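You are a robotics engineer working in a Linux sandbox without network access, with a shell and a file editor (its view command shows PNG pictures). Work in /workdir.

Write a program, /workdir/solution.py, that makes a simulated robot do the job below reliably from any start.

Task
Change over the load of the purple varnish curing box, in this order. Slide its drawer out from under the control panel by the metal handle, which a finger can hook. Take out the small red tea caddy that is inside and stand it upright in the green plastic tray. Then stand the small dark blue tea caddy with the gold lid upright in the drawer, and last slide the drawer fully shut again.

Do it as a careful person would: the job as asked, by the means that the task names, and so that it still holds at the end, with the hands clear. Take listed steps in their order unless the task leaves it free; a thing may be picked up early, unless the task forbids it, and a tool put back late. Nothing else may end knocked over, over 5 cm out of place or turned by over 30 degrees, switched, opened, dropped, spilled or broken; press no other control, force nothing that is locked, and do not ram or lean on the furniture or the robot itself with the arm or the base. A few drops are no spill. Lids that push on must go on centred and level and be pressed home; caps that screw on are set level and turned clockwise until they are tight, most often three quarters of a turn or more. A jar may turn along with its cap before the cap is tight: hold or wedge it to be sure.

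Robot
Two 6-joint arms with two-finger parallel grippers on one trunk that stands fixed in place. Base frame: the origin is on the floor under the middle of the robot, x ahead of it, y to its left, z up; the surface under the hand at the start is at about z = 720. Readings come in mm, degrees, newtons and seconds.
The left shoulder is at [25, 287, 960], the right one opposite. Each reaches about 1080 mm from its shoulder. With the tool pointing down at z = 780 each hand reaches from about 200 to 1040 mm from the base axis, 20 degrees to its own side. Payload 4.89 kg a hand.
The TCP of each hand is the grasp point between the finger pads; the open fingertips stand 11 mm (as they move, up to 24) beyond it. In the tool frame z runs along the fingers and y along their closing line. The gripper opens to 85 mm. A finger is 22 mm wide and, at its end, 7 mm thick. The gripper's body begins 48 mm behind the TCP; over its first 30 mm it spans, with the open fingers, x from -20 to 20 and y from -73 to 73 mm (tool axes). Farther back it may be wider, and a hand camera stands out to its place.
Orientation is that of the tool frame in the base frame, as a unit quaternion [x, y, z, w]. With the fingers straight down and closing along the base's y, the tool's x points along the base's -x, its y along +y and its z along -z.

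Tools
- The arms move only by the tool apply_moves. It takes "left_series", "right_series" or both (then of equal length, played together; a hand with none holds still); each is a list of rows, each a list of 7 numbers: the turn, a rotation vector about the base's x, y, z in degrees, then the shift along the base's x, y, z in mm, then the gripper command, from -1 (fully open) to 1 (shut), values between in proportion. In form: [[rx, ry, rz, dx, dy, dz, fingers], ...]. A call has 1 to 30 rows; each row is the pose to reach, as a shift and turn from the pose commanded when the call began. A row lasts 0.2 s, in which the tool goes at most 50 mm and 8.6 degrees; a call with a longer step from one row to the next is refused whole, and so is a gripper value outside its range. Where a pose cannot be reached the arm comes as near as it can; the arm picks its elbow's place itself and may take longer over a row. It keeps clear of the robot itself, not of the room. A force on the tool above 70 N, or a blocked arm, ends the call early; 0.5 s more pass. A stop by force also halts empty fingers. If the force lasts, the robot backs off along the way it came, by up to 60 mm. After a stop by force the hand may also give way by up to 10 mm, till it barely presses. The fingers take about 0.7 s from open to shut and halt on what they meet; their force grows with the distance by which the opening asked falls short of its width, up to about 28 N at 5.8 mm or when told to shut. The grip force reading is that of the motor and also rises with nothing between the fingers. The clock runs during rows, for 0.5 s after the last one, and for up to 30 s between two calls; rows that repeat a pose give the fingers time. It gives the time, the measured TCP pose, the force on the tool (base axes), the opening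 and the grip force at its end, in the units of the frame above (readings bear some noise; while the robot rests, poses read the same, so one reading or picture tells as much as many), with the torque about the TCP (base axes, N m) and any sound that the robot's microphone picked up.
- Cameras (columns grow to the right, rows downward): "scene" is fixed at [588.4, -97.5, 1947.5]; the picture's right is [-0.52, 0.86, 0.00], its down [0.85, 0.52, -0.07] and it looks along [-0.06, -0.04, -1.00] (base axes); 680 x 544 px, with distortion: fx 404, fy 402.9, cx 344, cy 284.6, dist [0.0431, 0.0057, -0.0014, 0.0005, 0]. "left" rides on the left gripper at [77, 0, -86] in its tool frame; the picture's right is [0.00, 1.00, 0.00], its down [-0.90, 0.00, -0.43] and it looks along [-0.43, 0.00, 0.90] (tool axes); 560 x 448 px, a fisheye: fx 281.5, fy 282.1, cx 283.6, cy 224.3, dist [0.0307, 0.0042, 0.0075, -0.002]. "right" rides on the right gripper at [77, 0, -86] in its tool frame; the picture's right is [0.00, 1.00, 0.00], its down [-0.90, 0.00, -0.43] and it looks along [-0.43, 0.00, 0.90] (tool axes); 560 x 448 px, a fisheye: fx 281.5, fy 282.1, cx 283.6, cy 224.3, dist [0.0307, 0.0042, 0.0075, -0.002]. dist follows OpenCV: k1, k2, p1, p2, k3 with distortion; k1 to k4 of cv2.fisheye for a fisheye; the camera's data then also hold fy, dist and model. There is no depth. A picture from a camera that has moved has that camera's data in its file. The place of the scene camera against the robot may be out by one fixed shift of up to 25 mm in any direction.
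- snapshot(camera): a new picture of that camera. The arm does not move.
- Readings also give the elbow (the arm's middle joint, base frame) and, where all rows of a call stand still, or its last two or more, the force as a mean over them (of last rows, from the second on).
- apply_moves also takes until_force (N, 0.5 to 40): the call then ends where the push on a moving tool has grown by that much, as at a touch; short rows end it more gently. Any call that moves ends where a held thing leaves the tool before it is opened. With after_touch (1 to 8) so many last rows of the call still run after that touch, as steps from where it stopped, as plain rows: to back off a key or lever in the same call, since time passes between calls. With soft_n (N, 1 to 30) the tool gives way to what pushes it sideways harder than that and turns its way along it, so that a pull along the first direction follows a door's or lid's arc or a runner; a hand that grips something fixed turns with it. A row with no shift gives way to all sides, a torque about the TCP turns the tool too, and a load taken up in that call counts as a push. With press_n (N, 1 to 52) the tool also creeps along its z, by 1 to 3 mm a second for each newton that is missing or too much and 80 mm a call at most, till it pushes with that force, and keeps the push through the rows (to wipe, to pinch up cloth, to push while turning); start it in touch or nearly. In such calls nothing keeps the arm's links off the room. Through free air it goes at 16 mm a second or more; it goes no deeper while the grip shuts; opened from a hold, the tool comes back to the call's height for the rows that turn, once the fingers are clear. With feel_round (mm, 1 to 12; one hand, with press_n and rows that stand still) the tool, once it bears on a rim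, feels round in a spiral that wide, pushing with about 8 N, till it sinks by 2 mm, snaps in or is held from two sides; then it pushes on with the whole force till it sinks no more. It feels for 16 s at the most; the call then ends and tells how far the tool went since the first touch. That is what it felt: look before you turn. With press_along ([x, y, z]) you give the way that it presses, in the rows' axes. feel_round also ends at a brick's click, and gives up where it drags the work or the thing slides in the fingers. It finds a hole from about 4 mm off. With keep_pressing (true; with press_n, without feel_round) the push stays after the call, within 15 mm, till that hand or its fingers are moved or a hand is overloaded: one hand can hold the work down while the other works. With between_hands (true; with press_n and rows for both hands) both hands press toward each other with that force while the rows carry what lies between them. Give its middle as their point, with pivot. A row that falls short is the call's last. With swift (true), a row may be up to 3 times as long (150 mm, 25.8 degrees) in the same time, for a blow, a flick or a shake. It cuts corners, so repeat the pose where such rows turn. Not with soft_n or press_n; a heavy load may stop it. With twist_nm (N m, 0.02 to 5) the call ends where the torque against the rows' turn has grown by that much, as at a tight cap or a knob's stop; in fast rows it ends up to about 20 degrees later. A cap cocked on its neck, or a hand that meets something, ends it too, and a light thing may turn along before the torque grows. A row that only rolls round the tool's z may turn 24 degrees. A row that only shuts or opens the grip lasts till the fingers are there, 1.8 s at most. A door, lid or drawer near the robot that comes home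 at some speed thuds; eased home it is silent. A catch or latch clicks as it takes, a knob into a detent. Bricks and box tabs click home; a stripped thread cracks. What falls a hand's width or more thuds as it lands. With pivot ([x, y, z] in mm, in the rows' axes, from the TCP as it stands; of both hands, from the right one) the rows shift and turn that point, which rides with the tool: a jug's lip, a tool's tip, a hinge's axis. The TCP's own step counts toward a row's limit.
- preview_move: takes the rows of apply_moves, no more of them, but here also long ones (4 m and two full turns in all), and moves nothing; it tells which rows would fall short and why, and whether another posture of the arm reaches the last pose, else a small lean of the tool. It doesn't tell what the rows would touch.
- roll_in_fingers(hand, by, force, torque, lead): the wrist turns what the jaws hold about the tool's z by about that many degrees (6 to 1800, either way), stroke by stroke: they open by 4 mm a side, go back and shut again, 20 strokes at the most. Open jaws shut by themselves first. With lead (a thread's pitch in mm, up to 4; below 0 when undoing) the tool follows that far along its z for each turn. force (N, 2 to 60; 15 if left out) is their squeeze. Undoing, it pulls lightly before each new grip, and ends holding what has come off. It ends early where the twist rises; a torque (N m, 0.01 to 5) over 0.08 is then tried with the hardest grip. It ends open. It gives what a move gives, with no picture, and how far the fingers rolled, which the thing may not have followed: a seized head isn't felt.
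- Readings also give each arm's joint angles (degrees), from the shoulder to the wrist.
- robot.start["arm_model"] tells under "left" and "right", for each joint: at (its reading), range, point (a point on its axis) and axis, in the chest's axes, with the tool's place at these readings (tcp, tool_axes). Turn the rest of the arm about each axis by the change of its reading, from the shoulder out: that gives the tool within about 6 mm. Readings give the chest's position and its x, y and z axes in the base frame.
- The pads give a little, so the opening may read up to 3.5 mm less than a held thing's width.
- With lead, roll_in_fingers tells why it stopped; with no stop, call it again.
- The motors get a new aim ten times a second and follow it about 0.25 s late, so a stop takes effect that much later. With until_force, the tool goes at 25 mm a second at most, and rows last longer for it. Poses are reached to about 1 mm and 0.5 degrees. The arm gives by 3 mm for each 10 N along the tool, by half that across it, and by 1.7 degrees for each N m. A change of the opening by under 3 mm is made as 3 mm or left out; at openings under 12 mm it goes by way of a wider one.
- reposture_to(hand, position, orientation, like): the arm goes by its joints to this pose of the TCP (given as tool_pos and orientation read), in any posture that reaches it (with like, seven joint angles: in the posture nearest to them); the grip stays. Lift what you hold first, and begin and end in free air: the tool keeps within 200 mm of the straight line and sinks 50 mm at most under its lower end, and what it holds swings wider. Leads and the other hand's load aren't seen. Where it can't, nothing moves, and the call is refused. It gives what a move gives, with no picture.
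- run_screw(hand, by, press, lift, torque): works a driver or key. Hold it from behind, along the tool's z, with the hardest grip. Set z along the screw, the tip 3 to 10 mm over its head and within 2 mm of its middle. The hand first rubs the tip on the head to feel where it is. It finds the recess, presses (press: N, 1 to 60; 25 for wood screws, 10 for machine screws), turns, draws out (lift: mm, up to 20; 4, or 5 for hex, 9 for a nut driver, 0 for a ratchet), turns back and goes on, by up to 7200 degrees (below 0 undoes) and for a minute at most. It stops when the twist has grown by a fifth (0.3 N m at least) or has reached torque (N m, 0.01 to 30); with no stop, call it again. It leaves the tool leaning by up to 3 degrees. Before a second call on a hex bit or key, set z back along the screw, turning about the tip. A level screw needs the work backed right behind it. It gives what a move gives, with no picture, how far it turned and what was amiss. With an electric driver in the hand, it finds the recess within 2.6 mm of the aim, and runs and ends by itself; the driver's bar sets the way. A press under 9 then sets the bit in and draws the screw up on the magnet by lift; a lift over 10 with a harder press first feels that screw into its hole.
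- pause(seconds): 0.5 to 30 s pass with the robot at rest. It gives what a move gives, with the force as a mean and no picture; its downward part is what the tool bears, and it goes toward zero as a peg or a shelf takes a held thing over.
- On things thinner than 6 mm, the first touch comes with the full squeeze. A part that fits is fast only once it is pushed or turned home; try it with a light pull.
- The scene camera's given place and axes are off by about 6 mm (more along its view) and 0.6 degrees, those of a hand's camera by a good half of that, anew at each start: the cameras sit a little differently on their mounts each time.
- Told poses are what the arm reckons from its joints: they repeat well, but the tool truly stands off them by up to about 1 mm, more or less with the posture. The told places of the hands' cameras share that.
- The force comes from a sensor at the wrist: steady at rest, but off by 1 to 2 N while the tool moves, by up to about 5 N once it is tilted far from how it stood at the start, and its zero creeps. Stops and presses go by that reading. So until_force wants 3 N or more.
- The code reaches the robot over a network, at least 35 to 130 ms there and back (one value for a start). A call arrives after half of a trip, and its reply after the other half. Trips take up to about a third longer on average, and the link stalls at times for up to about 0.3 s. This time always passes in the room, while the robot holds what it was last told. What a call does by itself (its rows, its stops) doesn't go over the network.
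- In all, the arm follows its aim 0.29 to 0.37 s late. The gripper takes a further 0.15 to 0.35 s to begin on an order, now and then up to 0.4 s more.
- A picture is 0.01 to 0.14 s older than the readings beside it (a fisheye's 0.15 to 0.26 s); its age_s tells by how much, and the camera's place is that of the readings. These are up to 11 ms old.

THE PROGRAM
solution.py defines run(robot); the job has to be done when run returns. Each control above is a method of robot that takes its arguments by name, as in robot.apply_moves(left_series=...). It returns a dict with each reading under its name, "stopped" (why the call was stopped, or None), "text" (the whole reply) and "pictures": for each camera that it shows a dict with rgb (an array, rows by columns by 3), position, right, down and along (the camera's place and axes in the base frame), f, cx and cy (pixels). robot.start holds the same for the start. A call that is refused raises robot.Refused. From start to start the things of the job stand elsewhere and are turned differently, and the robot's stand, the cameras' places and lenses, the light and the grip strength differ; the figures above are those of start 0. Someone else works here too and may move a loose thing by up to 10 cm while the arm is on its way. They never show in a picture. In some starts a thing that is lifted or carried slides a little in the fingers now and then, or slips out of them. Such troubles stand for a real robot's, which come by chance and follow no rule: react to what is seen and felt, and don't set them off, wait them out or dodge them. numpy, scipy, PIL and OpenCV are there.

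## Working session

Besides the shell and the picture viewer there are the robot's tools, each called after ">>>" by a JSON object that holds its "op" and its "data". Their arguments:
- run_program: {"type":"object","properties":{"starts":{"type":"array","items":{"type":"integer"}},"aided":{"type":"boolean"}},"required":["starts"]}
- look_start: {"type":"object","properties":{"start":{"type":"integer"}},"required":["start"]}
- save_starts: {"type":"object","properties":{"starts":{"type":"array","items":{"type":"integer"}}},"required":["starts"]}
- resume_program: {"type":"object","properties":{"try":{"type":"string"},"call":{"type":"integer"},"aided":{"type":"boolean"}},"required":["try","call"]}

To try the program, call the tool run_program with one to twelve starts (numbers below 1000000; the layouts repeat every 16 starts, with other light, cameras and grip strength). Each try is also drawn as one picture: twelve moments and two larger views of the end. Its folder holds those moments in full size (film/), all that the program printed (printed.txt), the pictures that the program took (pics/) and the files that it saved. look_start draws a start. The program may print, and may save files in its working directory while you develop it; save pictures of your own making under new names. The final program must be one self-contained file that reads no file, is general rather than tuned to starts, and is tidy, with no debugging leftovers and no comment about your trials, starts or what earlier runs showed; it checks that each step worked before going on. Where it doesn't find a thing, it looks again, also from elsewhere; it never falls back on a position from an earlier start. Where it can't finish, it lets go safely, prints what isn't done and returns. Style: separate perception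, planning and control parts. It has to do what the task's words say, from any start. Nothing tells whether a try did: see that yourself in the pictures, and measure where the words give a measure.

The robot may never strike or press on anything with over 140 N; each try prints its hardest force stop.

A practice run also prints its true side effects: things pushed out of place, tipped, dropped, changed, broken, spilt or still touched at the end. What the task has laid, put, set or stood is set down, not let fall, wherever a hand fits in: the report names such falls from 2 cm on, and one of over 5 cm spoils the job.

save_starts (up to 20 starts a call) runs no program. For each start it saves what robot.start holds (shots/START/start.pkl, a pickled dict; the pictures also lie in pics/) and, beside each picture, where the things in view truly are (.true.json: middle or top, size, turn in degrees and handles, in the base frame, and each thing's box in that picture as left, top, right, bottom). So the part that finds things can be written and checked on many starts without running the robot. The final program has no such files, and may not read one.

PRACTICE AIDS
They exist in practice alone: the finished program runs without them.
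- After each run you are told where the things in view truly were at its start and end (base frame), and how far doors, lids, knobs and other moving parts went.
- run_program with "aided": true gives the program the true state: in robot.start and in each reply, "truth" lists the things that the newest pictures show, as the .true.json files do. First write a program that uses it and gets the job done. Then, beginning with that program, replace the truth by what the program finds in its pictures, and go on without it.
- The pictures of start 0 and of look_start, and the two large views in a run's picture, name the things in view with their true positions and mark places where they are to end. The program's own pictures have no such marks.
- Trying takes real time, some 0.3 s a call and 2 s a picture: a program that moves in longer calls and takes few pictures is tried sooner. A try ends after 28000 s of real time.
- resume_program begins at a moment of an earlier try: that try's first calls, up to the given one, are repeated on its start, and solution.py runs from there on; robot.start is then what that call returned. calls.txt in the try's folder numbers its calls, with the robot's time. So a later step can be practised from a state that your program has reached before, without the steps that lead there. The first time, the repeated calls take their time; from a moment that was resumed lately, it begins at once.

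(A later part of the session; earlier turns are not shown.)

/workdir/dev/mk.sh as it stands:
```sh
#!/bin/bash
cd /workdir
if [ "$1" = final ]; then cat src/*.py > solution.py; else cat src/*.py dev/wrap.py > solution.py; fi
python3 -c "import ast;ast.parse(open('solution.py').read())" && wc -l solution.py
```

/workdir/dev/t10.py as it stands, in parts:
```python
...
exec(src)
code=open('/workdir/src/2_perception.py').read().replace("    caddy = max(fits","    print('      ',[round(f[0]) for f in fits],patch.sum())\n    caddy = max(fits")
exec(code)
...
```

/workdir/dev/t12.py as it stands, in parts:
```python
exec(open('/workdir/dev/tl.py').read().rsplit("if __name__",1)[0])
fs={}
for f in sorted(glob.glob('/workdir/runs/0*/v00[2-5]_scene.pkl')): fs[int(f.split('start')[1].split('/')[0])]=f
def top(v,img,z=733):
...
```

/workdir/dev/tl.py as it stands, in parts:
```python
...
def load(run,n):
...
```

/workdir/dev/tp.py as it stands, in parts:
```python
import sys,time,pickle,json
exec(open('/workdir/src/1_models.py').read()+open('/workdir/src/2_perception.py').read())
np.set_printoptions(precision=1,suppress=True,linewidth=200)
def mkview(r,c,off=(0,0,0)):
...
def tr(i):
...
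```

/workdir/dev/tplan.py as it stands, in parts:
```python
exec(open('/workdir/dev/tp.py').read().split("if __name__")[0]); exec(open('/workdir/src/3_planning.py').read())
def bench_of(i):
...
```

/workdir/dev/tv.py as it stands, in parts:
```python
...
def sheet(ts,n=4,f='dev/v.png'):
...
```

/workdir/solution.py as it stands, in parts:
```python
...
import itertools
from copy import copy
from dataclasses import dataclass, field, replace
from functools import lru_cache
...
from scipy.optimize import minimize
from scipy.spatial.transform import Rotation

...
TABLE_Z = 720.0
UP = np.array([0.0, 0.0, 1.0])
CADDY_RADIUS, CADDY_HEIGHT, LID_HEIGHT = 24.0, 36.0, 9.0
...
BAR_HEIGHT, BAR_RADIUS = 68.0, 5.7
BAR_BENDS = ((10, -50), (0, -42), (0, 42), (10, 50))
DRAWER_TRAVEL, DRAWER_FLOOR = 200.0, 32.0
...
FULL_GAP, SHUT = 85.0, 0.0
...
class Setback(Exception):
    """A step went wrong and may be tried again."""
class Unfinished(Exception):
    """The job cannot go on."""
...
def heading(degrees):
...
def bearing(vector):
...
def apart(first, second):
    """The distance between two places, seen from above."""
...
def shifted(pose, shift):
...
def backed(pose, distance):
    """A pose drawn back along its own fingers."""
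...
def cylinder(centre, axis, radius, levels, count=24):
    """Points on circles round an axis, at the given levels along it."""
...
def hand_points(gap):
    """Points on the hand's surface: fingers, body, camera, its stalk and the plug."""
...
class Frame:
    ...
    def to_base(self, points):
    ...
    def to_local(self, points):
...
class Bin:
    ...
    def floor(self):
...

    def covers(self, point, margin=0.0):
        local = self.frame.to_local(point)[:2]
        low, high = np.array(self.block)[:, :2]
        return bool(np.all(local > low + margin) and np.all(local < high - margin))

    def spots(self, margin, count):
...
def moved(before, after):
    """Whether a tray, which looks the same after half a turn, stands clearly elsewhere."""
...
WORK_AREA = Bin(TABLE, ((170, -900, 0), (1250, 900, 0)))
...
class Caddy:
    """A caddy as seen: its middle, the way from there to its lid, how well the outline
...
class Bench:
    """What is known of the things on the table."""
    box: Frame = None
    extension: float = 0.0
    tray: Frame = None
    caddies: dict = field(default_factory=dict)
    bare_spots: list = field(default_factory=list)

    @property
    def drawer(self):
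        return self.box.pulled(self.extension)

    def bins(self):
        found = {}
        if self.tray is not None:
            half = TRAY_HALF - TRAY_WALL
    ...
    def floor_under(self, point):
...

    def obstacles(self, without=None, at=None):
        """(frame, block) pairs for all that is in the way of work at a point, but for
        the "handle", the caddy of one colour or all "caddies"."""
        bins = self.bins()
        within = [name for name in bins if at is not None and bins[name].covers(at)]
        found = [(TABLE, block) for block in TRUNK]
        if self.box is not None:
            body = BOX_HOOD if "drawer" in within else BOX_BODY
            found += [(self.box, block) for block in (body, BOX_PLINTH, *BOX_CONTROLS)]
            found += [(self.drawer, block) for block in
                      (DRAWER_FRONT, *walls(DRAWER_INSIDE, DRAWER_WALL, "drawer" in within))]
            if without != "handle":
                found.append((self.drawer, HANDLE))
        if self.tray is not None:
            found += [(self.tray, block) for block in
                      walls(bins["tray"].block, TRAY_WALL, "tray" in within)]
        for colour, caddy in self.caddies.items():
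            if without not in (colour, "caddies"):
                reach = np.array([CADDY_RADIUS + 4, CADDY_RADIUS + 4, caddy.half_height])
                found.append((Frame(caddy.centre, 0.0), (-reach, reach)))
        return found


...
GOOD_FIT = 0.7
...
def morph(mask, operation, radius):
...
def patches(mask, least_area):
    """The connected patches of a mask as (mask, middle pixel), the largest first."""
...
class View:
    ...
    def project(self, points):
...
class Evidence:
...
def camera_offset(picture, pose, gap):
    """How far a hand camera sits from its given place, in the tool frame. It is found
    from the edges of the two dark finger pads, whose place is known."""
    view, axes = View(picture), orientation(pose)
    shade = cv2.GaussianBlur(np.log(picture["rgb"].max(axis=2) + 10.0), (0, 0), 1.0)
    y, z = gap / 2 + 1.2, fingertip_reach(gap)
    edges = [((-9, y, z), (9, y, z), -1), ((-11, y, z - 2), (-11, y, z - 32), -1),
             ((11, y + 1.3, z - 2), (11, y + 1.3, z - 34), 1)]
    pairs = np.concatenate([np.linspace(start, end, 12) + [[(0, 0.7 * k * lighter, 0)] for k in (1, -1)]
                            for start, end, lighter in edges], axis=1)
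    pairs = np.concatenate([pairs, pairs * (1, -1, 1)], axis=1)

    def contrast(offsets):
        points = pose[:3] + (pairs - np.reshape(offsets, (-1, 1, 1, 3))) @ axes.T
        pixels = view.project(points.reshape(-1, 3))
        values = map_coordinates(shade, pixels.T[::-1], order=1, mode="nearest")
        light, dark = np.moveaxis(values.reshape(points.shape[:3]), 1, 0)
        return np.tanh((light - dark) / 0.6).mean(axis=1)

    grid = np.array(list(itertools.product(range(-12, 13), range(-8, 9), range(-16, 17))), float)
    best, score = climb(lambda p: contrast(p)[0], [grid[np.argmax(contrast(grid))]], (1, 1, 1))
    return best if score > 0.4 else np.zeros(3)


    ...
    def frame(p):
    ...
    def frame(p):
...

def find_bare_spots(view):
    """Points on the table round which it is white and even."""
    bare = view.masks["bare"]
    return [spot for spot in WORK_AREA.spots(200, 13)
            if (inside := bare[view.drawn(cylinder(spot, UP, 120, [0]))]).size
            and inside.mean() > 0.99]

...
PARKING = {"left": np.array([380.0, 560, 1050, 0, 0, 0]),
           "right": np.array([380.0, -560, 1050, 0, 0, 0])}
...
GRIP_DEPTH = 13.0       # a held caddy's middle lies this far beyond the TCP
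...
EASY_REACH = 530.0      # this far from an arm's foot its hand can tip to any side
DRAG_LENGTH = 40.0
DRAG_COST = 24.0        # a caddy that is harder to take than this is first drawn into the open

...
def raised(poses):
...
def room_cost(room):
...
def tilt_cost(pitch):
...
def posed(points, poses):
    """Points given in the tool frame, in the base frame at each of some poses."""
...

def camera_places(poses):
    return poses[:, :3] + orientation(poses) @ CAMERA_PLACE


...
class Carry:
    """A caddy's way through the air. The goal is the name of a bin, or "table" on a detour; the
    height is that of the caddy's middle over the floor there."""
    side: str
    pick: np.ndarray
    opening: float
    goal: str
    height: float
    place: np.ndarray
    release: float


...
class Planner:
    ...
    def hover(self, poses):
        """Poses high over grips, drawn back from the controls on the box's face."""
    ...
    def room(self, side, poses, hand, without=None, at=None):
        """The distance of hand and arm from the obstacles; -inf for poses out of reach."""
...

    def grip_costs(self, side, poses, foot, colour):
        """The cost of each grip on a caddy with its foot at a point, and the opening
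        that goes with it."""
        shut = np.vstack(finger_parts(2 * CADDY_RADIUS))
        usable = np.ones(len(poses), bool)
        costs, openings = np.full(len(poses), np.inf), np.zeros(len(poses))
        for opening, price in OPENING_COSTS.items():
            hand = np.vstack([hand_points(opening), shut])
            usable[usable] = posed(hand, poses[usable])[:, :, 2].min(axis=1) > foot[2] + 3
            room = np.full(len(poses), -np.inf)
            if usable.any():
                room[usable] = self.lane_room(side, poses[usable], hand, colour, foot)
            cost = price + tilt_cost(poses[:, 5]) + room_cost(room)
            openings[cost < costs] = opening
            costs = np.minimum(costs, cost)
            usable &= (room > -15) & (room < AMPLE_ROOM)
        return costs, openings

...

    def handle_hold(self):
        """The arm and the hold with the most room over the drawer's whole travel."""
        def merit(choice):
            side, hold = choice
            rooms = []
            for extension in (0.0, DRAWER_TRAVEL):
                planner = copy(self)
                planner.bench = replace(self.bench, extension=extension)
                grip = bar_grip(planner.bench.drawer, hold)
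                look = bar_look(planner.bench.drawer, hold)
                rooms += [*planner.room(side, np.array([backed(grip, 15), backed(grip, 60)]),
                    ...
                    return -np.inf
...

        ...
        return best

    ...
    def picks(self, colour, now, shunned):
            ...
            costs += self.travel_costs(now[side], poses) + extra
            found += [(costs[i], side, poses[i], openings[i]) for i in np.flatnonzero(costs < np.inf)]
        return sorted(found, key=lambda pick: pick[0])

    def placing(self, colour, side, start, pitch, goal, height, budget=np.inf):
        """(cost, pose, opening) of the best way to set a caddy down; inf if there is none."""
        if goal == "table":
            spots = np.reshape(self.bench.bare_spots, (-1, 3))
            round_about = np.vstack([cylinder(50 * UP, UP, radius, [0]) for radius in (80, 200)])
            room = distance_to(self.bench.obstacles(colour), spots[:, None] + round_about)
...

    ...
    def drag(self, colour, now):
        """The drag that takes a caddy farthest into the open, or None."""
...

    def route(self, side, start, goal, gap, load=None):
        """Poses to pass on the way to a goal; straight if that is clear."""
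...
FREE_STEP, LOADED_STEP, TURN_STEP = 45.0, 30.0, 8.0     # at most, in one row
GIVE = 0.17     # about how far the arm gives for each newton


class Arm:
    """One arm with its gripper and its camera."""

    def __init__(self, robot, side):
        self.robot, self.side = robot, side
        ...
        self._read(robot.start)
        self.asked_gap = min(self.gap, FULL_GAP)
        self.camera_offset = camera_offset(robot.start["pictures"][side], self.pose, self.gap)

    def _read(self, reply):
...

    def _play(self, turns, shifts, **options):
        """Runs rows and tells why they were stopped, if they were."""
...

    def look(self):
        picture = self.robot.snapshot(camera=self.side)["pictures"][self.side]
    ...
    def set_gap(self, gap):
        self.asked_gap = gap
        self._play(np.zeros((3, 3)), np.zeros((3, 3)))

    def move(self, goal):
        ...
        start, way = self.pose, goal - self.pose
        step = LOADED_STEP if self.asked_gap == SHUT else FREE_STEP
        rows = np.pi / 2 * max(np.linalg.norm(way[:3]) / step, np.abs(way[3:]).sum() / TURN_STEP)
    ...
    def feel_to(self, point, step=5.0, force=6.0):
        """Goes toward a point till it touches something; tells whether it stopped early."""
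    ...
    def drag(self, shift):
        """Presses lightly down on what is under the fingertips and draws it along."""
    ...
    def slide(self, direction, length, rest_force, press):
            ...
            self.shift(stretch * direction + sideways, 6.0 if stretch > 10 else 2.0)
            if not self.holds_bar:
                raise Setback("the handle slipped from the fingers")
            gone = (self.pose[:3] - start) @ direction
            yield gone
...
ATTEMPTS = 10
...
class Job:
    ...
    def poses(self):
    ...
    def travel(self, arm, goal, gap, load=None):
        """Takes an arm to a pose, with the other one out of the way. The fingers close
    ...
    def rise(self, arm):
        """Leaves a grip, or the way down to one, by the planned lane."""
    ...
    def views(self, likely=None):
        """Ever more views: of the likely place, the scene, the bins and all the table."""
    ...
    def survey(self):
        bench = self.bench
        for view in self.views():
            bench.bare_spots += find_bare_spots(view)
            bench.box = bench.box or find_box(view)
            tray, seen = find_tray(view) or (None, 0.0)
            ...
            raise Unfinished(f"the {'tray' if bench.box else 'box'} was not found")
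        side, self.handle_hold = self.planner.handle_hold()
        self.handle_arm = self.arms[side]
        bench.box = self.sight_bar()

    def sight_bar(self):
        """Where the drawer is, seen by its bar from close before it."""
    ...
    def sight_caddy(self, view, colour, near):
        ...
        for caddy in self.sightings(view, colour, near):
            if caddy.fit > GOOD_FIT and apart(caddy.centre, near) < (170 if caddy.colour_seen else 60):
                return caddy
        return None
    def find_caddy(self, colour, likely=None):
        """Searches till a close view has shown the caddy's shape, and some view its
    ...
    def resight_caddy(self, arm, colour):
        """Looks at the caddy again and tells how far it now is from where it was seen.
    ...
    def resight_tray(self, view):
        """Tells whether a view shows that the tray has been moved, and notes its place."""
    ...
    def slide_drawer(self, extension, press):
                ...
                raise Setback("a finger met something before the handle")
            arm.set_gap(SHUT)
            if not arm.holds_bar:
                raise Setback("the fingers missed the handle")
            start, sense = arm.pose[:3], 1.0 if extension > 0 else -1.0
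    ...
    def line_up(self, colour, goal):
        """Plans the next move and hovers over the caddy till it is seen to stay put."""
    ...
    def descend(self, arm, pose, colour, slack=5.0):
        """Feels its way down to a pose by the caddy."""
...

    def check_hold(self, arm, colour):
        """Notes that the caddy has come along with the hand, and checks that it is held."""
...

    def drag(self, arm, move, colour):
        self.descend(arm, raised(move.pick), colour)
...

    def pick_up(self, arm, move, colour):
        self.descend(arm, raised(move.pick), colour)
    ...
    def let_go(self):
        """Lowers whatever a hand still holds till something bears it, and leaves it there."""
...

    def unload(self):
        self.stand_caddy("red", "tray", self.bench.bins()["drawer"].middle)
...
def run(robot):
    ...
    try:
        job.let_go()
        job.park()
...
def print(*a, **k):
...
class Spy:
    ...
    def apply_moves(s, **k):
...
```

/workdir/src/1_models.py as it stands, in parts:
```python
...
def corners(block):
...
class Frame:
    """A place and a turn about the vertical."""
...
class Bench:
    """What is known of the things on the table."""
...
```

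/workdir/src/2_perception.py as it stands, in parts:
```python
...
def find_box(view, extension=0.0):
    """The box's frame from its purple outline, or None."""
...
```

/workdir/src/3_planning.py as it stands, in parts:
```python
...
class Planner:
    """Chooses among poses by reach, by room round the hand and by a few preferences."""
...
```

```bash
cd /workdir && cat dev/tl.py; cat shots/8/pics/*scene.true.json | head -c 3500; ls shots/8 shots/8/pics
```

```text
exec(open('/workdir/dev/tv.py').read().rsplit("if __name__",1)[0])
import glob,functools
calib=functools.lru_cache(None)(calib)
def load(run,n):
    f=glob.glob(f'/workdir/runs/{run}/v{n:03d}_*.pkl')[0]; c=f.split('_')[-1][:-4]; r=pickle.load(open(f,'rb')); i=int(run.split('start')[1])%16
    return r,c,i
def truebench(r,i):
    h,tray,blue=tr(i); T=r['truth']
    d=[t for t in T if t['name']=='varnish curing box drawer']; t=[t for t in T if t['name']=='pass tray']
    t=t[0] if t else tray
    return Bench(Frame(np.r_[h[:2],720.],0.),d[0]['now'] if d else 200.,Frame(np.r_[t['top'][:2],720.],t['yaw']))
if __name__=='__main__':
    ts=[]
    for run,col,ns in [('008_start1','red',[47,50,52]),('008_start11','red',[71,57,89]),('008_start2','blue',[73,75,78]),('008_start7','blue',[77,80,82,86,103,115,121,158]),('008_start0','red',[33])]:
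        for n in ns:
            r,c,i=load(run,n); cs=[t for t in r['truth'] if t['name']=='small tea caddy']; t=cs[0 if col=='red' else 1]
            ts.append(tile(r,c,t['centre'],col,truebench(r,i),i=i,S=200,half=50))
    sheet(ts,4)
{"time_s": 0.0, "things": [{"name": "varnish curing box drawer", "centre": [1110.0, 0.0, 775.0], "handles": [[989.0, 0.0, 788.0]], "moves": "slides", "axis": [-1.0, 0.0, 0.0], "now": 0.0, "shut_open": [0.0, 200.0], "box": [275, 92, 389, 125]}, {"name": "pass tray", "top": [335.0, 22.0, 724.0], "size": [294.0, 214.0], "yaw": -99.0}, {"name": "small tea caddy", "centre": [660.0, -444.0, 738.0], "size": [48.0, 48.0, 36.0], "yaw": 69.0, "tilt": 0, "foot_top_z": [720.0, 756.0], "box": [485, 218, 507, 238]}, {"name": "empty bobbin", "centre": [700.0, -142.0, 733.0], "size": [72.0, 72.0, 26.0], "yaw": 97.0, "tilt": 0, "foot_top_z": [720.0, 746.0], "box": [375, 208, 401, 235]}, {"name": "foam pad", "centre": [620.0, 280.0, 728.0], "corners": [[679.0, 241.0, 729.0], [679.0, 319.0, 729.0], [561.0, 319.0, 729.0], [561.0, 241.0, 729.0]], "top_z": 736.0, "box": [232, 235, 256, 278]}, {"name": "empty bobbin", "centre": [700.0, -57.0, 733.0], "size": [72.0, 72.0, 26.0], "yaw": -172.0, "tilt": 0, "foot_top_z": [720.0, 746.0], "box": [346, 209, 371, 236]}, {"name": "empty bobbin", "centre": [700.0, 28.0, 733.0], "size": [72.0, 72.0, 26.0], "yaw": -24.0, "tilt": 0, "foot_top_z": [720.0, 746.0], "box": [316, 211, 342, 238]}, {"name": "reject tray", "centre": [400.0, 380.0, 755.0], "size": [200.0, 240.0, 70.0], "yaw": -92.0, "tilt": 0, "foot_top_z": [720.0, 790.0], "box": [152, 286, 243, 384]}, {"name": "passed tray", "centre": [335.0, 22.0, 755.0], "size": [300.0, 220.0, 70.0], "yaw": -99.0, "tilt": 0, "foot_top_z": [720.0, 790.0], "box": [272, 302, 401,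 403]}, {"name": "ribbon winder crank", "centre": [923.0, 335.0, 820.0], "handles": [[905.0, 335.0, 845.0]], "moves": "turns", "axis": [0.0, 0.0, -1.0], "pivot": [950.0, 335.0, 780.0], "now": 0.0, "shut_open": [0.0, 360.0], "box": [201, 131, 221, 153]}, {"name": "drawer gift box", "centre": [670.0, 500.0, 745.0], "size": [100.0, 130.0, 50.0], "yaw": -90.0, "tilt": 0, "foot_top_z": [720.0, 770.0], "box": [147, 215, 177, 267]}, {"name": "gift box drawer", "centre": [668.0, 500.0, 736.0], "handles": [[593.0, 500.0, 745.0]], "moves": "slides", "axis": [-1.0, 0.0, 0.0], "now": 0.0, "shut_open": [0.0, 90.0], "box": [147, 263, 163, 271]}]}shots/8:
pics
start.pkl

shots/8/pics:
000_left.json
000_left.png
000_left.true.json
000_right.json
000_right.png
000_right.true.json
000_scene.json
000_scene.png
000_scene.true.json
```

```bash
cd /workdir && cp -r src src_v2 && python3 - <<'EOF'
import re
def sub(f, a, b):
    s=open(f).read(); assert s.count(a)==1,(f,a,s.count(a)); open(f,'w').write(s.replace(a,b))
M,P,L,C,J=['src/%s.py'%n for n in ('1_models','2_perception','3_planning','4_control','5_job')]

# ---- models
sub(M,"from scipy.spatial.transform import Rotation","from scipy.spatial import KDTree\nfrom scipy.spatial.transform import Rotation")
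sub(M,'''    def covers(self, point, margin=0.0):
        local = self.frame.to_local(point)[:2]
        low, high = np.array(self.block)[:, :2]
        return bool(np.all(local > low + margin) and np.all(local < high - margin))
''','''    def covers(self, points, margin=0.0):
        local = self.frame.to_local(points)[..., :2]
        low, high = np.array(self.block)[:, :2]
        return np.all((local > low + margin) & (local < high - margin), axis=-1)
''')
sub(M,'''    """What is known of the things on the table."""
    box: Frame = None
    extension: float = 0.0
    tray: Frame = None
    caddies: dict = field(default_factory=dict)
    bare_spots: list = field(default_factory=list)
''','''    """What is known of the things on the table. The clutter holds the points of the
    table that are taken by things that have no part in the job, or are not seen."""
    box: Frame = None
    extension: float = 0.0
    tray: Frame = None
    caddies: dict = field(default_factory=dict)
    clutter: KDTree = None
''')
sub(M,'''    def obstacles(self, without=None, at=None):''','''    def clutter_distance(self, points):
        """Seen from above, and with the handle counted in; endless over a bin."""
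        handle = self.drawer.to_base([(*bend, 0) for bend in BAR_BENDS])
        distance = np.minimum(*(tree.query(points[:, :2], distance_upper_bound=200)[0]
                                for tree in (self.clutter, KDTree(handle[:, :2]))))
        for compartment in self.bins().values():
            distance[compartment.covers(points)] = np.inf
        return distance

    def obstacles(self, without=None, at=None):''')

# ---- perception
sub(P,'''    pairs = np.concatenate([np.linspace(start, end, 12) + [[(0, 0.7 * k * lighter, 0)] for k in (1, -1)]
                            for start, end, lighter in edges], axis=1)
''','''    astride = np.array([[(0, 0.7, 0)], [(0, -0.7, 0)]])
    pairs = np.concatenate([np.linspace(start, end, 12) + lighter * astride
                            for start, end, lighter in edges], axis=1)
''')
s=open(P).read(); i=s.index('def find_bare_spots')
open(P,'w').write(s[:i]+'''def find_clutter(view):
    """Points of the table at which a view from above shows neither the bare top, with
    its small stains, nor a thing of the job."""
    job_things = sum(view.masks[name] for name in ("purple", "green", "gold", "blue")) > 0
    job_things = morph(morph(job_things, cv2.MORPH_OPEN, 1), cv2.MORPH_DILATE, 6)
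    taken = morph(~view.masks["bare"] & ~job_things, cv2.MORPH_CLOSE, 3)
    taken = sum((patch for patch, _ in patches(taken, 150)), view.blind) > 0
    spots = WORK_AREA.spots(0, 180)
    pixels = view.project(spots + 12 * UP)
    return spots[map_coordinates(taken.astype(np.uint8), pixels.T[::-1], order=0, cval=1) > 0]
''')

# ---- planning
sub(L,'''def camera_places(poses):''','''def passed(start, route):
    """Poses along the legs of a route."""
    return np.vstack([np.linspace(a, b, 25)[1:] for a, b in zip([start] + route, route)])


def camera_places(poses):''')
sub(L,'''            cost = price + tilt_cost(poses[:, 5]) + room_cost(room)
''','''            cost = price + tilt_cost(poses[:, 5]) + room_cost(room)
            cost[cost < np.inf] += self.clutter_costs(posed(hand, poses[cost < np.inf]))
''')
sub(L,'''    def grip_costs(self, side, poses, foot, colour):''','''    def clutter_costs(self, points):
        """For each set of points a cost for the low ones that come near the clutter."""
        low = points[:, :, 2] < TABLE_Z + CLUTTER_HEIGHT
        distance = np.full(low.shape, np.inf)
        distance[low] = self.bench.clutter_distance(points[low])
        return (np.maximum(0.0, 30 - distance.min(axis=1)) / 8) ** 2

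    def grip_costs(self, side, poses, foot, colour):''')
sub(L,'''DRAG_LENGTH = 40.0
''','''CLUTTER_HEIGHT = 35.0
DRAG_LENGTH = 40.0
''')
sub(L,'''    def handle_hold(self):
        """The arm and the hold with the most room over the drawer's whole travel."""''','''    def handle_hold(self, leeway):
        """The arm and the hold with the most room over the drawer's travel, but for a
        leeway at its shut end."""''')
sub(L,"for extension in (0.0, DRAWER_TRAVEL):","for extension in (leeway, DRAWER_TRAVEL):")
sub(L,'''            spots = np.reshape(self.bench.bare_spots, (-1, 3))
''','''            spots = WORK_AREA.spots(200, 15)
            spots = spots[self.bench.clutter_distance(spots) > 110]
''')
sub(L,'''            found += [(costs[i], side, poses[i], openings[i]) for i in np.flatnonzero(costs < np.inf)]
''','''            found += [(cost, side, pose, opening)
                      for cost, pose, opening in zip(costs, poses, openings) if cost < np.inf]
''')
sub(L,'''    """A caddy's way through the air. The goal is the name of a bin, or "table" on a detour; the
    height is that of the caddy's middle over the floor there."""''','''    """A caddy's way through the air. The goal is the name of a bin, or "table" on a
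    detour; the height is that of the caddy's middle over the floor there."""''')
s=open(L).read(); i=s.index('    def route(self')
open(L,'w').write(s[:i]+'''    def load_routes(self, start, goal):
        """Level routes, those first that are short and pass least over other things."""
        def cost(route):
            points = passed(start, route)[:, :3]
            nearness = np.clip(1 - self.bench.clutter_distance(points[1:]) / 90, 0, 1)
            lengths = np.linalg.norm(np.diff(points, axis=0), axis=1)
            return lengths @ (1 + 25 * nearness ** 2) + 60 * len(route)

        aside = heading(bearing(goal - start) + 90)
        routes = [[shifted(start + share * (goal - start), far * aside) for share in shares] + [goal]
                  for shares in ((0.2,), (0.5,), (0.8,), (0.1, 0.6), (0.4, 0.9), (0.1, 0.9))
                  for far in range(-300, 301, 40)]
        return sorted([[goal]] + routes, key=cost)

    def route(self, side, start, goal, gap, load=None):
        """Poses to pass on the way to a goal: the first of some routes that is clear."""
        hand, routes = hand_points(round(gap)), [[goal]]
        if load is not None:
            hand = np.vstack([hand, cylinder(GRIP_DEPTH * UP, UP, 26, (-15, 15), 8),
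                              cylinder(GRIP_DEPTH * UP, UP, 15, (-26, 26), 8)])
            routes = self.load_routes(start, goal)
        for shift in ((0, 0, 30), (-80, 0, 0), (0, 0, 110), (-80, 0, 110), (-170, 0, 0),
                      (-170, 0, 110)):
            middle = shifted((start + goal) / 2, shift)
            routes += [[middle, goal], [shifted(start, shift), shifted(goal, shift), goal],
                       [np.r_[middle[:3], start[3:]], np.r_[middle[:3], goal[3:]], goal]]
        hub = np.array([560.0, PARKING[side][1] / 2, 1020.0])
        routes.append([np.r_[hub, start[3:]], np.r_[hub, goal[3:]], goal])
        ends = self.room(side, np.array([start, goal]), hand, load)
        enough = min([20.0, *(ends[ends > -5] - 2)])
        rooms = []
        for route in routes:
            rooms.append(self.room(side, passed(start, route), hand, load).min())
            if rooms[-1] >= enough:
                return route
        if max(rooms) < 0:
            raise Setback(f"there is no clear way for the {side} arm")
        return routes[np.argmax(rooms)]
''')

# ---- control
sub(C,'''GIVE = 0.17     # about how far the arm gives for each newton
''','''GIVE = 0.17     # about how far the arm gives for each newton
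STILL = np.zeros((3, 3))

# The least and the greatest opening at which the shut fingers hold a thing.
BAR_WIDTHS = (2 * BAR_RADIUS - 5, 2 * BAR_RADIUS + 5)
CADDY_WIDTHS = (CADDY_HEIGHT - 8, 2 * CADDY_RADIUS + 8)
''')
sub(C,'''        self.asked_gap = min(self.gap, FULL_GAP)
''','''        self.asked_gap = min(self.gap, FULL_GAP)
        self.held = None        # the widths of what the fingers hold
''')
s=open(C).read(); i=s.index('    def _play('); j=s.index('    def look(')
open(C,'w').write(s[:i]+'''    def _send(self, turns, shifts, **options):
        fingers = np.full(len(shifts), 1 - 2 * self.asked_gap / FULL_GAP)
        rows = np.c_[turns, shifts, fingers].tolist()
        reply = self.robot.apply_moves(**{f"{self.side}_series": rows}, **options)
        self._read(reply)
        return reply["stopped"]

    def _play(self, turns, shifts, **options):
        """Runs rows, checks that what was held still is, and tells why they were stopped."""
        stopped = self._send(turns, shifts, **options)
        if stopped and "left the tool" in stopped:
            self._send(STILL, STILL)        # the fingers may still be closing
        if self.held and not self.held[0] < self.gap < self.held[1]:
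            self.held = None
            raise Setback(f"what the {self.side} hand held slipped from its fingers")
        return stopped

'''+s[j:])
sub(C,'''        self.asked_gap = gap
        self._play(np.zeros((3, 3)), np.zeros((3, 3)))
''','''        self.asked_gap, self.held = gap, None
        self._play(STILL, STILL)

    def grip(self, widths):
        """Shuts the fingers and tells whether they hold a thing of such a width."""
        self.set_gap(SHUT)
        if widths[0] < self.gap < widths[1]:
            self.held = widths
        return self.held is not None
''')
sub(C,"LOADED_STEP if self.asked_gap == SHUT else FREE_STEP","LOADED_STEP if self.held else FREE_STEP")
sub(C,'''            if not self.holds_bar:
                raise Setback("the handle slipped from the fingers")
''','')

# ---- job
sub(J,'''        for view in self.views():
            bench.bare_spots += find_bare_spots(view)
            bench.box''','''        clutter = None
        for view in self.views():
            clutter = find_clutter(view) if clutter is None else clutter
            bench.box''')
sub(J,'''        side, self.handle_hold = self.planner.handle_hold()
        self.handle_arm = self.arms[side]
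        bench.box = self.sight_bar()
''','''        seen_from_afar = bench.box
        for leeway in (45.0, 0.0):
            side, self.handle_hold = self.planner.handle_hold(leeway)
            self.handle_arm = self.arms[side]
            bench.box = self.sight_bar()
        bench.clutter = KDTree((clutter + bench.box.origin - seen_from_afar.origin)[:, :2])
''')
sub(J,'''            if caddy.fit > GOOD_FIT and apart(caddy.centre, near) < (170 if caddy.colour_seen else 60):
''','''            leeway = 170 if caddy.colour_seen else 60
            if caddy.fit > GOOD_FIT and apart(caddy.centre, near) < leeway:
''')
sub(J,'''            arm.set_gap(SHUT)
            if not arm.holds_bar:
''','''            if not arm.grip(BAR_WIDTHS):
''')
s=open(J).read(); i=s.index('    def check_hold('); j=s.index('    def drag(self, arm, move')
s=s[:i]+s[j:]
i=s.index('    def pick_up('); j=s.index('    def unload(')
s=s[:i]+'''    def take(self, arm, move, colour):
        self.descend(arm, raised(move.pick), colour)
        shift = self.resight_caddy(arm, colour)
        if np.linalg.norm(shift) > 7:
            raise Setback(f"the {colour} caddy has been moved")
        arm.move(shifted(raised(move.pick), shift))
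        self.descend(arm, shifted(move.pick, shift), colour, slack=12.0)
        if not arm.grip(CADDY_WIDTHS):
            arm.set_gap(move.opening)
            raise Setback(f"the fingers missed the {colour} caddy")

    def lower(self, arm, place):
        """Lowers the held caddy till something bears it; tells whether that is the floor."""
        touched = (arm.feel_to(raised(place)[:3], force=5.0)
                   or arm.feel_to(place[:3] + 15 * UP, step=4.0, force=5.0)
                   or arm.feel_to(place[:3] - 12 * UP, step=2.0, force=5.0))
        return touched and arm.pose[2] < place[2] + 30

    def deliver(self, arm, move, colour):
        """Sets the held caddy down at its goal, following the tray if that is moved."""
        place, release = move.place, move.release
        for _ in range(ATTEMPTS // 2):
            self.rise(arm)
            self.travel(arm, self.planner.hover(place), SHUT, colour)
            if move.goal == "tray" and self.resight_tray(arm.look()):
                _, place, release = self.planner.placing(colour, arm.side, arm.pose, place[5],
                                                         move.goal, move.height)
                if place is None:
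                    break
            elif self.lower(arm, place):
                arm.set_gap(release)
                return
        raise Setback(f"the {colour} caddy found no clear place in the {move.goal}")

    def put_back(self, arm, move, colour):
        self.rise(arm)
        self.travel(arm, self.planner.hover(move.pick), SHUT, colour)
        self.lower(arm, move.pick)
        arm.set_gap(move.opening)

    def carry(self, arm, move, colour):
        """Takes the held caddy to its goal, or else back, and notes where it left the hand."""
        try:
            self.deliver(arm, move, colour)
        except Setback:
            if arm.held:
                self.put_back(arm, move, colour)
            raise
        finally:
            last = backed(arm.pose, -GRIP_DEPTH)[:3]
            last[2] = self.bench.floor_under(last) + CADDY_HEIGHT / 2
            self.bench.caddies[colour] = Caddy(last, UP)

    def advance(self, colour, goal):
        """Makes one move with a caddy; tells whether that has set it down in its goal."""
        move = self.line_up(colour, goal)
        arm = self.arms[move.side]
        if isinstance(move, Drag):
            self.drag(arm, move, colour)
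            return False
        self.take(arm, move, colour)
        self.carry(arm, move, colour)
        return move.goal == goal

    def clear_hands(self):
        """Lowers whatever a hand still holds till something bears it, lets go and rises."""
        for arm in self.arms.values():
            if arm.held:
                with suppress(Setback):
                    arm.feel_to(np.r_[arm.pose[:2], TABLE_Z], force=5.0)
                arm.set_gap(arm.gap + 10)
            self.rise(arm)

    def stand_caddy(self, colour, goal, likely=None):
        """Moves a caddy, and finds it anew after each move, till it is seen upright in
        its goal. Only a caddy that was set down there counts, not one that fell in."""
        self.shunned = []
        self.find_caddy(colour, likely)
        for _ in range(ATTEMPTS):
            try:
                set_down = self.advance(colour, goal)
            except Setback as setback:
                print(f"Setback: {setback}.")
                set_down = False
            self.clear_hands()
            view = self.find_caddy(colour, self.bench.caddies[colour].centre)
            if set_down and goal == "tray":
                self.resight_tray(view)
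            caddy, compartment = self.bench.caddies[colour], self.bench.bins()[goal]
            if set_down and caddy.upright and compartment.covers(caddy.centre, CADDY_RADIUS - 8):
                return
        raise Unfinished(f"the {colour} caddy could not be stood in the {goal}")

'''+s[j:]
s=s.replace("job.let_go()","job.clear_hands()")
open(J,'w').write(s)
sub(M,"from copy import copy\n","from contextlib import suppress\nfrom copy import copy\n")
EOF
dev/mk.sh final; awk 'length>100' solution.py; cat dev/tv.py dev/t11.py; sed -n 1,40p dev/t9.py
```

```text
1601 solution.py
        routes = [[shifted(start + share * (goal - start), far * aside) for share in shares] + [goal]
exec(open('/workdir/dev/tp.py').read().split("if __name__")[0])
def tile(r,c,p,colour,bench,half=45,S=170,i=6):
    v=mkview(r,c,calib(i,c)); rgb=r['pictures'][c]['rgb']
    u=v.project(np.array([p],float))[0]; h=half*v.scale_at(np.array(p,float)); k=S/(2*h)
    M=np.array([[k,0,S/2-k*u[0]],[0,k,S/2-k*u[1]]])
    a=cv2.warpAffine(rgb,M,(S,S),flags=cv2.INTER_CUBIC)
    m=np.zeros_like(rgb)+60
    for n,col in [('print',(150,150,100)),('purple',(120,0,160)),('green',(0,160,0)),('gold',(255,200,0)),('blue',(0,0,255)),('red',(255,0,0))]:
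        if n in v.masks: m[v.masks[n]]=col
    m[v.blind]//=2
    b=cv2.warpAffine(m,M,(S,S),flags=cv2.INTER_NEAREST)
    for kk in find_caddies(v,colour,bench):
        if np.linalg.norm(kk.centre-p)<60:
            for pts in (kk.points(),kk.points(start=27)):
                o=v.outline(pts)*k+M[:,2]
                cv2.polylines(b,[o.round().astype(np.int32)],True,(255,255,255))
            cv2.putText(a,'%.2f %d %d'%(kk.fit,kk.axis[2],kk.colour_seen),(2,14),0,.45,(255,0,0))
            cv2.putText(a,str((kk.centre-p)[:2]),(2,S-4),0,.45,(255,0,0))
    return np.hstack([a,b])
def sheet(ts,n=4,f='dev/v.png'):
    while len(ts)%n: ts.append(ts[0]*0)
    cv2.imwrite(f,np.vstack([np.hstack(ts[i:i+n]) for i in range(0,len(ts),n)])[:,:,::-1])
if __name__=='__main__':
    ts=[]
    for i in [1,2,3,9,10,13,14,15]:
        s=pickle.load(open(f'/workdir/shots/{i}/start.pkl','rb')); h,tray,blue=tr(i)
        ts+=[tile(s,'scene',blue,'blue',Bench(),60,i=i),tile(s,'right',blue,'blue',Bench(),60,i=i)]
    L=lambda f: pickle.load(open('/workdir/runs/'+f+'.pkl','rb'))
    for n in 'ab': ts.append(tile(L(f'004_start6/{n}_right'),'right',[803,-496,738],'blue',Bench()))
    for n in 'def': ts.append(tile(L(f'004_start6/{n}_right'),'right',[613,-446,744],'blue',Bench()))
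    ts.append(tile(L(f'004_start6/d_scene'),'scene',[613,-446,744],'blue',Bench()))
    B=Bench(Frame(np.array([939.,50,720]),0),200.)
    for n in 'lm': ts.append(tile(L(f'003_start6/{n}_left'),'left',[933,-22,770],'red',B))
    sheet(ts)
exec(open('/workdir/dev/tplan.py').read().split("if __name__=='__main__':\n  rng")[0])
from multiprocessing import Pool
def one(i):
  rng=np.random.default_rng(i); out=[]
  s=pickle.load(open(f'/workdir/shots/{i}/start.pkl','rb')); B,blue=bench_of(i); B.bare_spots=[q for q in WORK_AREA.spots(200,13) if q[1]<-300 and apart(q,blue)>150]; B.extension=200.; P=Planner(s,B)
  for k in range(6):
    ax=[-UP,heading(rng.uniform(-180,180))][k%2]; c=Caddy(np.zeros(3),ax); where=['drawer','tray','table'][k//2]
    if where=='table': p=blue+np.r_[rng.uniform(-60,60,2),0]; p[2]=720
    else:
        b=B.bins()[where]; lo,hi=np.array(b.block,float); hi[0]=min(hi[0],245)
        q=np.clip(rng.uniform(lo[:2]-20,hi[:2]+20),lo[:2]+30,hi[:2]-30); p=b.frame.to_base((*q,lo[2]))
    col=['red','blue'][rng.integers(2)]; goal={'red':'tray','blue':'drawer'}[col]
    B.caddies={col:Caddy(p+c.half_height*UP,ax)}; B.caddies.update({'blue':Caddy(blue+(0,-130*(where=='table'),0),UP)} if col=='red' else {'red':Caddy(B.bins()['tray'].middle+(0,0,18),UP)} if where!='tray' else {})
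    now=dict(PARKING); log=[]; t0=time.time(); ok=False
    for n in range(8):
        c=B.caddies[col]
        try:
            m=P.move(col,goal,now,[]); P.route(m.side,now[m.side],P.hover(m.pick),m.opening)
            if isinstance(m,Drag): B.caddies[col]=replace(c,centre=c.centre+m.shift); log.append('D'); continue
            P.route(m.side,P.hover(m.pick),P.hover(m.place),47,col)
        except Setback as e: log.append(str(e)); break
        R=orientation(m.place)@orientation(m.pick).T; a=R@c.axis; a=np.round(a,6)
        B.caddies[col]=Caddy(backed(m.place,-GRIP_DEPTH)[:3],a); log.append('%s%d>%d %s%s'%(m.side[0],m.pick[5],m.place[5],m.goal,m.place[:2].round() if m.goal=='table' else ''))
        now=dict(PARKING); now[m.side]=P.hover(m.place)
        if m.goal==goal: ok=a[2]>.9; break
    out.append('%d %s %s %s %s %s | %s %.0fs'%(i,'ok ' if ok else 'BAD',col,where,'inv' if k%2==0 else 'lie',np.r_[p.round(),bearing(ax)],' | '.join(log),time.time()-t0))
  return out
if __name__=='__main__':
  with Pool(2) as p:
    for o in p.imap(one,[int(a) for a in sys.argv[1:]] or range(16)): print('\n'.join(o),flush=True)
exec(open('/workdir/dev/tplan.py').read().split("if __name__=='__main__':\n  rng")[0])
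for i in [int(a) for a in sys.argv[1:]] or (1,7):
 s=pickle.load(open(f'/workdir/shots/{i}/start.pkl','rb')); B,blue=bench_of(i); P=Planner(s,B); hh=P.handle_hold(); print(i,B.box.origin,hh)
 crank=[(B.box,((-95,280,0),(17,390,145))),(B.box,((-95,250,0),(110,560,80)))]
 for e in (0,200.):
    B.extension=e; g=bar_grip(B.drawer,hh[1])[None]; l=P.chains[hh[0]].solve(g)[1]; print('  handle',distance_to(crank,l)-56,l[0,:,2].min()-720-56)
 for u in (78,90,120,160,200,215,227):
  row=[]; t0=time.time()
  for v in (-119,-102,-70,0,70,102,119):
    B.caddies={'red':Caddy(B.drawer.to_base((u,v,50)),UP)}
    try:
        m=P.move('red','tray',PARKING,[]); l=P.chains[m.side].solve(m.pick[None])[1]
        row.append('%s%4d %3d o%2d r%2d%s c%3d'%(m.side[0],m.pick[3],m.pick[5],m.opening,P.lane_room(m.side,m.pick[None],hand_points(m.opening),'red',B.caddies['red'].foot)[0],'D' if isinstance(m,Drag) else ' ' if m.goal=='tray' else '*',distance_to(crank,l)[0]-56))
    except Setback: row.append(' '*22)
  print('%3d'%u,' | '.join(row),'%.1fs'%((time.time()-t0)/7))
```

```bash
cd /workdir && sed -i 's/        routes = \[\[shifted(start + share \* (goal - start), far \* aside) for share in shares\] + \[goal\]/        routes = [[shifted(start + part * (goal - start), far * aside) for part in parts] + [goal]/; s/for shares in ((0.2,)/for parts in ((0.2,)/' src/3_planning.py && dev/mk.sh final && head -30 dev/tp.py && head -20 dev/tplan.py && cat > dev/t15.py <<'EOF'
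exec(open('/workdir/dev/tl.py').read().rsplit("if __name__",1)[0])
import json,time
from multiprocessing import Pool
fs={}
for f in sorted(glob.glob('/workdir/runs/0*/v00[2-5]_scene.pkl')): fs[int(f.split('start')[1].split('/')[0])]=f
def px(p): return (int((450-p[1])/2.5),int((1100-p[0])/2.5))
def one(i):
    r=pickle.load(open(fs[i],'rb')); v=mkview(r,'scene'); s=pickle.load(open(f'/workdir/shots/{i}/start.pkl','rb'))
    h,tray,blue=tr(i); est=find_box(v); box=Frame(np.r_[h[:2],720.],0.)
    t0=time.time(); cl=find_clutter(v); t1=time.time()-t0; d=box.origin-est.origin
    B=Bench(box,200.,Frame(np.r_[tray['top'][:2],720.],tray['yaw']),{},KDTree((cl+d)[:,:2])); P=Planner(s,B)
    img=np.full((360,400,3),255,np.uint8)
    for p in cl+d: cv2.circle(img,px(p),2,(255,150,150),-1)
    T=json.load(open(f'/workdir/shots/{i}/pics/000_scene.true.json'))['things']; bob=np.array([t['centre'] for t in T if t['name']=='empty bobbin'])
    for b in bob: cv2.circle(img,px(b),14,(0,0,0),1)
    errs=''
    if len(bob)==3:
        near=cl[np.linalg.norm(cl[:,None,:2]-bob[None,:,:2],axis=2).min(1)<70]; e=((near.max(0)+near.min(0))/2-bob.mean(0))[:2]; errs='raw %s corrected %s'%(e.round(),(e+d[:2]).round())
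    for b in B.bins().values():
        c=b.frame.to_base(corners(b.block))[[0,2,6,4]]; cv2.polylines(img,[np.array([px(p) for p in c])],True,(0,150,0))
    cv2.line(img,px(B.drawer.to_base((0,-50,0))),px(B.drawer.to_base((0,50,0))),(0,0,0),2)
    rng=np.random.default_rng(i); out=[]
    B.caddies={'red':Caddy(B.drawer.to_base((rng.uniform(150,215),rng.uniform(-80,80),50)),UP),'blue':Caddy(np.array(blue,float),UP)}
    for col,goal,c in (('red','tray',(255,0,0)),('blue','drawer',(0,0,255))):
        m=P.move(col,goal,PARKING,[]); t0=time.time(); a=P.hover(m.pick); rt=P.route(m.side,a,P.hover(m.place),47,col)
        pts=passed(a,rt); cv2.polylines(img,[np.array([px(p) for p in [a]+rt])],False,c,2)
        out.append('%s %s z%d bob %.0f %.1fs'%(col,m.side,pts[:,2].max(),np.linalg.norm(pts[:,None,:2]-bob[None,:,:2],axis=2).min() if len(bob) else -1,time.time()-t0))
        B.caddies[col]=Caddy(backed(m.place,-GRIP_DEPTH)[:3],UP)
    sp=WORK_AREA.spots(200,15); sp=sp[B.clutter_distance(sp)>110]
    for p in sp: cv2.circle(img,px(p),2,(0,200,200),-1)
    cv2.putText(img,str(i),(3,20),0,.7,(0,0,255),2); img[:,-1]=0; img[-1]=0
    return img,'%d %s %s %.2fs'%(i,errs,out,t1)
with Pool(2) as p: R=p.map(one,sorted(fs))
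print('\n'.join(r[1] for r in R)); sheet([r[0] for r in R],4)
EOF
python3 dev/t15.py
```

```text
1601 solution.py
import sys,time,pickle,json
exec(open('/workdir/src/1_models.py').read()+open('/workdir/src/2_perception.py').read())
np.set_printoptions(precision=1,suppress=True,linewidth=200)
def mkview(r,c,off=(0,0,0)):
    if c=='scene': return View(r['pictures'][c])
    if c+'_tool_pos' not in r:
        p=r['pictures'][c]; M=np.array([p['right'],p['down'],p['along']]).T@np.array([[0,1,0],[-.9023,0,-.4309],[-.4309,0,.9023]])
        return View(p,pose_of(p['position']-M@np.array([77,0,-86.]),Rotation.from_matrix(M).as_quat()),85,off)
    return View(r['pictures'][c],pose_of(r[c+'_tool_pos'],r[c+'_orientation']),r[c+'_finger_gap'],off)
def calib(i,c):
    s=pickle.load(open(f'/workdir/shots/{i}/start.pkl','rb'))
    return np.zeros(3) if c=='scene' else camera_offset(s['pictures'][c],pose_of(s[c+'_tool_pos'],s[c+'_orientation']),s[c+'_finger_gap'])
def tr(i):
    T=[]
    for c in ['scene','left','right']: T+=json.load(open(f'/workdir/shots/{i}/pics/000_{c}.true.json'))['things']
    h=[t for t in T if t['name']=='varnish curing box drawer'][0]['handles'][0]
    tray=[t for t in T if t['name']=='pass tray'][0]
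    blue=[t for t in T if t['name']=='small tea caddy' and t['centre'][2]<750][0]['centre']
    return np.array(h),tray,np.array(blue)
if __name__=='__main__':
  for i in [int(a) for a in sys.argv[1:]] or range(16):
    s=pickle.load(open(f'/workdir/shots/{i}/start.pkl','rb')); h,tray,blue=tr(i)
    for c in ['scene','left','right']:
        t0=time.time(); v=mkview(s,c,calib(i,c)); b=find_box(v); t1=time.time(); t=find_tray(v); t2=time.time(); cs=find_caddies(v,'blue',Bench()); t3=time.time()
        print(i,c[:2],'box',b and ((b.origin-h)[:2],round(b.yaw,1)),'tray',t and ((t[0].origin-tray['top'])[:2],round((t[0].yaw-tray['yaw']+90)%180-90,1),round(t[1],2)),'blue',[((k.centre-blue),k.axis[2],round(k.fit,2),bool(k.colour_seen)) for k in cs],'%.1f %.1f %.1f'%(t1-t0,t2-t1,t3-t2))
exec(open('/workdir/dev/tp.py').read().split("if __name__")[0]); exec(open('/workdir/src/3_planning.py').read())
def bench_of(i):
    h,tray,blue=tr(i)
    return Bench(Frame(np.r_[h[:2],720.],0.),0.,Frame(np.r_[tray['top'][:2],720.],tray['yaw'])),blue
if __name__=='__main__':
  rng=np.random.default_rng(0)
  for i in [int(a) for a in sys.argv[1:]] or range(16):
    s=pickle.load(open(f'/workdir/shots/{i}/start.pkl','rb')); B,blue=bench_of(i); B.bare_spots=find_bare_spots(mkview(s,'scene'))
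    P=Planner(s,B); t0=time.time(); side,hold=P.handle_hold(); t1=time.time()
    print(i,B.box.origin[:2],side,hold,'%.1fs'%(t1-t0),len(P.route(side,PARKING[side],bar_look(B.drawer,hold),85)))
    B.extension=197.; now=dict(PARKING); now[side]=bar_look(B.drawer,hold)
    t0=time.time(); lk=P.looks(B.bins()['drawer'].middle,now,300); print('   look',lk,'%.1fs'%(time.time()-t0))
    for u,v in [(81,rng.uniform(-75,75)),(194,rng.uniform(-75,75))]:
        B.caddies={'red':Caddy(B.drawer.to_base((u,v,50)),UP)}
        t0=time.time(); m=P.move('red','tray',now,[]); t1=time.time()
        print('   red',u,round(v),m.side,m.pick,m.opening,m.goal,m.place,m.release,P.room(m.side,np.array([m.pick,m.place]),hand_points(m.opening),'red'),'%.1fs'%(t1-t0),len(P.route(m.side,now[m.side],hover(m.pick),80)),len(P.route(m.side,hover(m.pick),hover(m.place),47,'red')))
    B.caddies={'blue':Caddy(blue,UP)}
    t0=time.time(); m=P.move('blue','drawer',PARKING,[]); t1=time.time()
    print('   blue',m.side,m.pick,m.opening,m.goal,m.place,m.release,P.room(m.side,np.array([m.pick,m.place]),hand_points(m.opening),'blue'),'%.1fs'%(t1-t0),len(P.route(m.side,PARKING[m.side],hover(m.pick),80)),len(P.route(m.side,hover(m.pick),hover(m.place),47,'blue')))multiprocessing.pool.RemoteTraceback: 
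"""
Traceback (most recent call last):
  File "/workdir/dev/t15.py", line 11, in one
    B=Bench(box,200.,Frame(np.r_[tray['top'][:2],720.],tray['yaw']),{},KDTree((cl+d)[:,:2])); P=Planner(s,B)
                                                                                                ^^^^^^^
NameError: name 'Planner' is not defined
"""

The above exception was the direct cause of the following exception:

Traceback (most recent call last):
  File "/workdir/dev/t15.py", line 33, in <module>
    with Pool(2) as p: R=p.map(one,sorted(fs))
                         ~~~~~^^^^^^^^^^^^^^^^
NameError: name 'Planner' is not defined
```

```bash
cd /workdir && sed -i "2i exec(open('/workdir/src/3_planning.py').read())" dev/t15.py && python3 dev/t15.py
```

```text
0 raw [-13.  16.] corrected [-2. 12.] ['red left z900 bob 184 0.0s', 'blue right z900 bob 271 0.0s'] 0.03s
1 raw [2. 1.] corrected [-8. 12.] ['red left z900 bob 131 0.2s', 'blue right z900 bob 273 0.0s'] 0.02s
2 raw [-2.  6.] corrected [-7. 32.] ['red left z900 bob 145 0.1s', 'blue right z900 bob 238 0.0s'] 0.03s
3 raw [ 3. 16.] corrected [-4.  9.] ['red right z900 bob 112 0.0s', 'blue right z900 bob 298 0.0s'] 0.02s
4 raw [-3. 16.] corrected [-1.  9.] ['red left z900 bob 125 0.0s', 'blue left z900 bob 283 0.2s'] 0.02s
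5 raw [27. -1.] corrected [-8.  2.] ['red left z900 bob 93 0.1s', 'blue right z900 bob 183 0.0s'] 0.02s
6 raw [ 6. 11.] corrected [-10.  16.] ['red left z900 bob 220 0.1s', 'blue right z900 bob 254 0.0s'] 0.02s
7 raw [ 6. 16.] corrected [-6.  0.] ['red left z900 bob 100 0.1s', 'blue right z900 bob 312 0.1s'] 0.02s
8 raw [16. -3.] corrected [-9.  1.] ['red right z900 bob 119 0.1s', 'blue right z900 bob 148 0.1s'] 0.02s
9 raw [-11.  -2.] corrected [-6. -4.] ['red left z900 bob 124 0.1s', 'blue right z900 bob 133 0.0s'] 0.07s
10 raw [-11.  -4.] corrected [-2. -5.] ['red right z900 bob 93 0.1s', 'blue right z900 bob 132 0.1s'] 0.02s
11 raw [-22.  -4.] corrected [1. 1.] ['red left z900 bob 129 0.1s', 'blue right z900 bob 104 0.0s'] 0.07s
12 raw [12.  2.] corrected [-2. -0.] ['red left z900 bob 125 0.1s', 'blue right z900 bob 188 0.1s'] 0.02s
13 raw [-20.   6.] corrected [-2. -1.] ['red left z900 bob 118 0.1s', 'blue right z900 bob 222 0.0s'] 0.02s
14 raw [ 8. 11.] corrected [-5. -4.] ['red left z900 bob 127 0.1s', 'blue right z900 bob 158 0.1s'] 0.02s
15 raw [-9.  1.] corrected [-3.  6.] ['red left z900 bob 112 0.1s', 'blue right z900 bob 117 0.1s'] 0.02s
```

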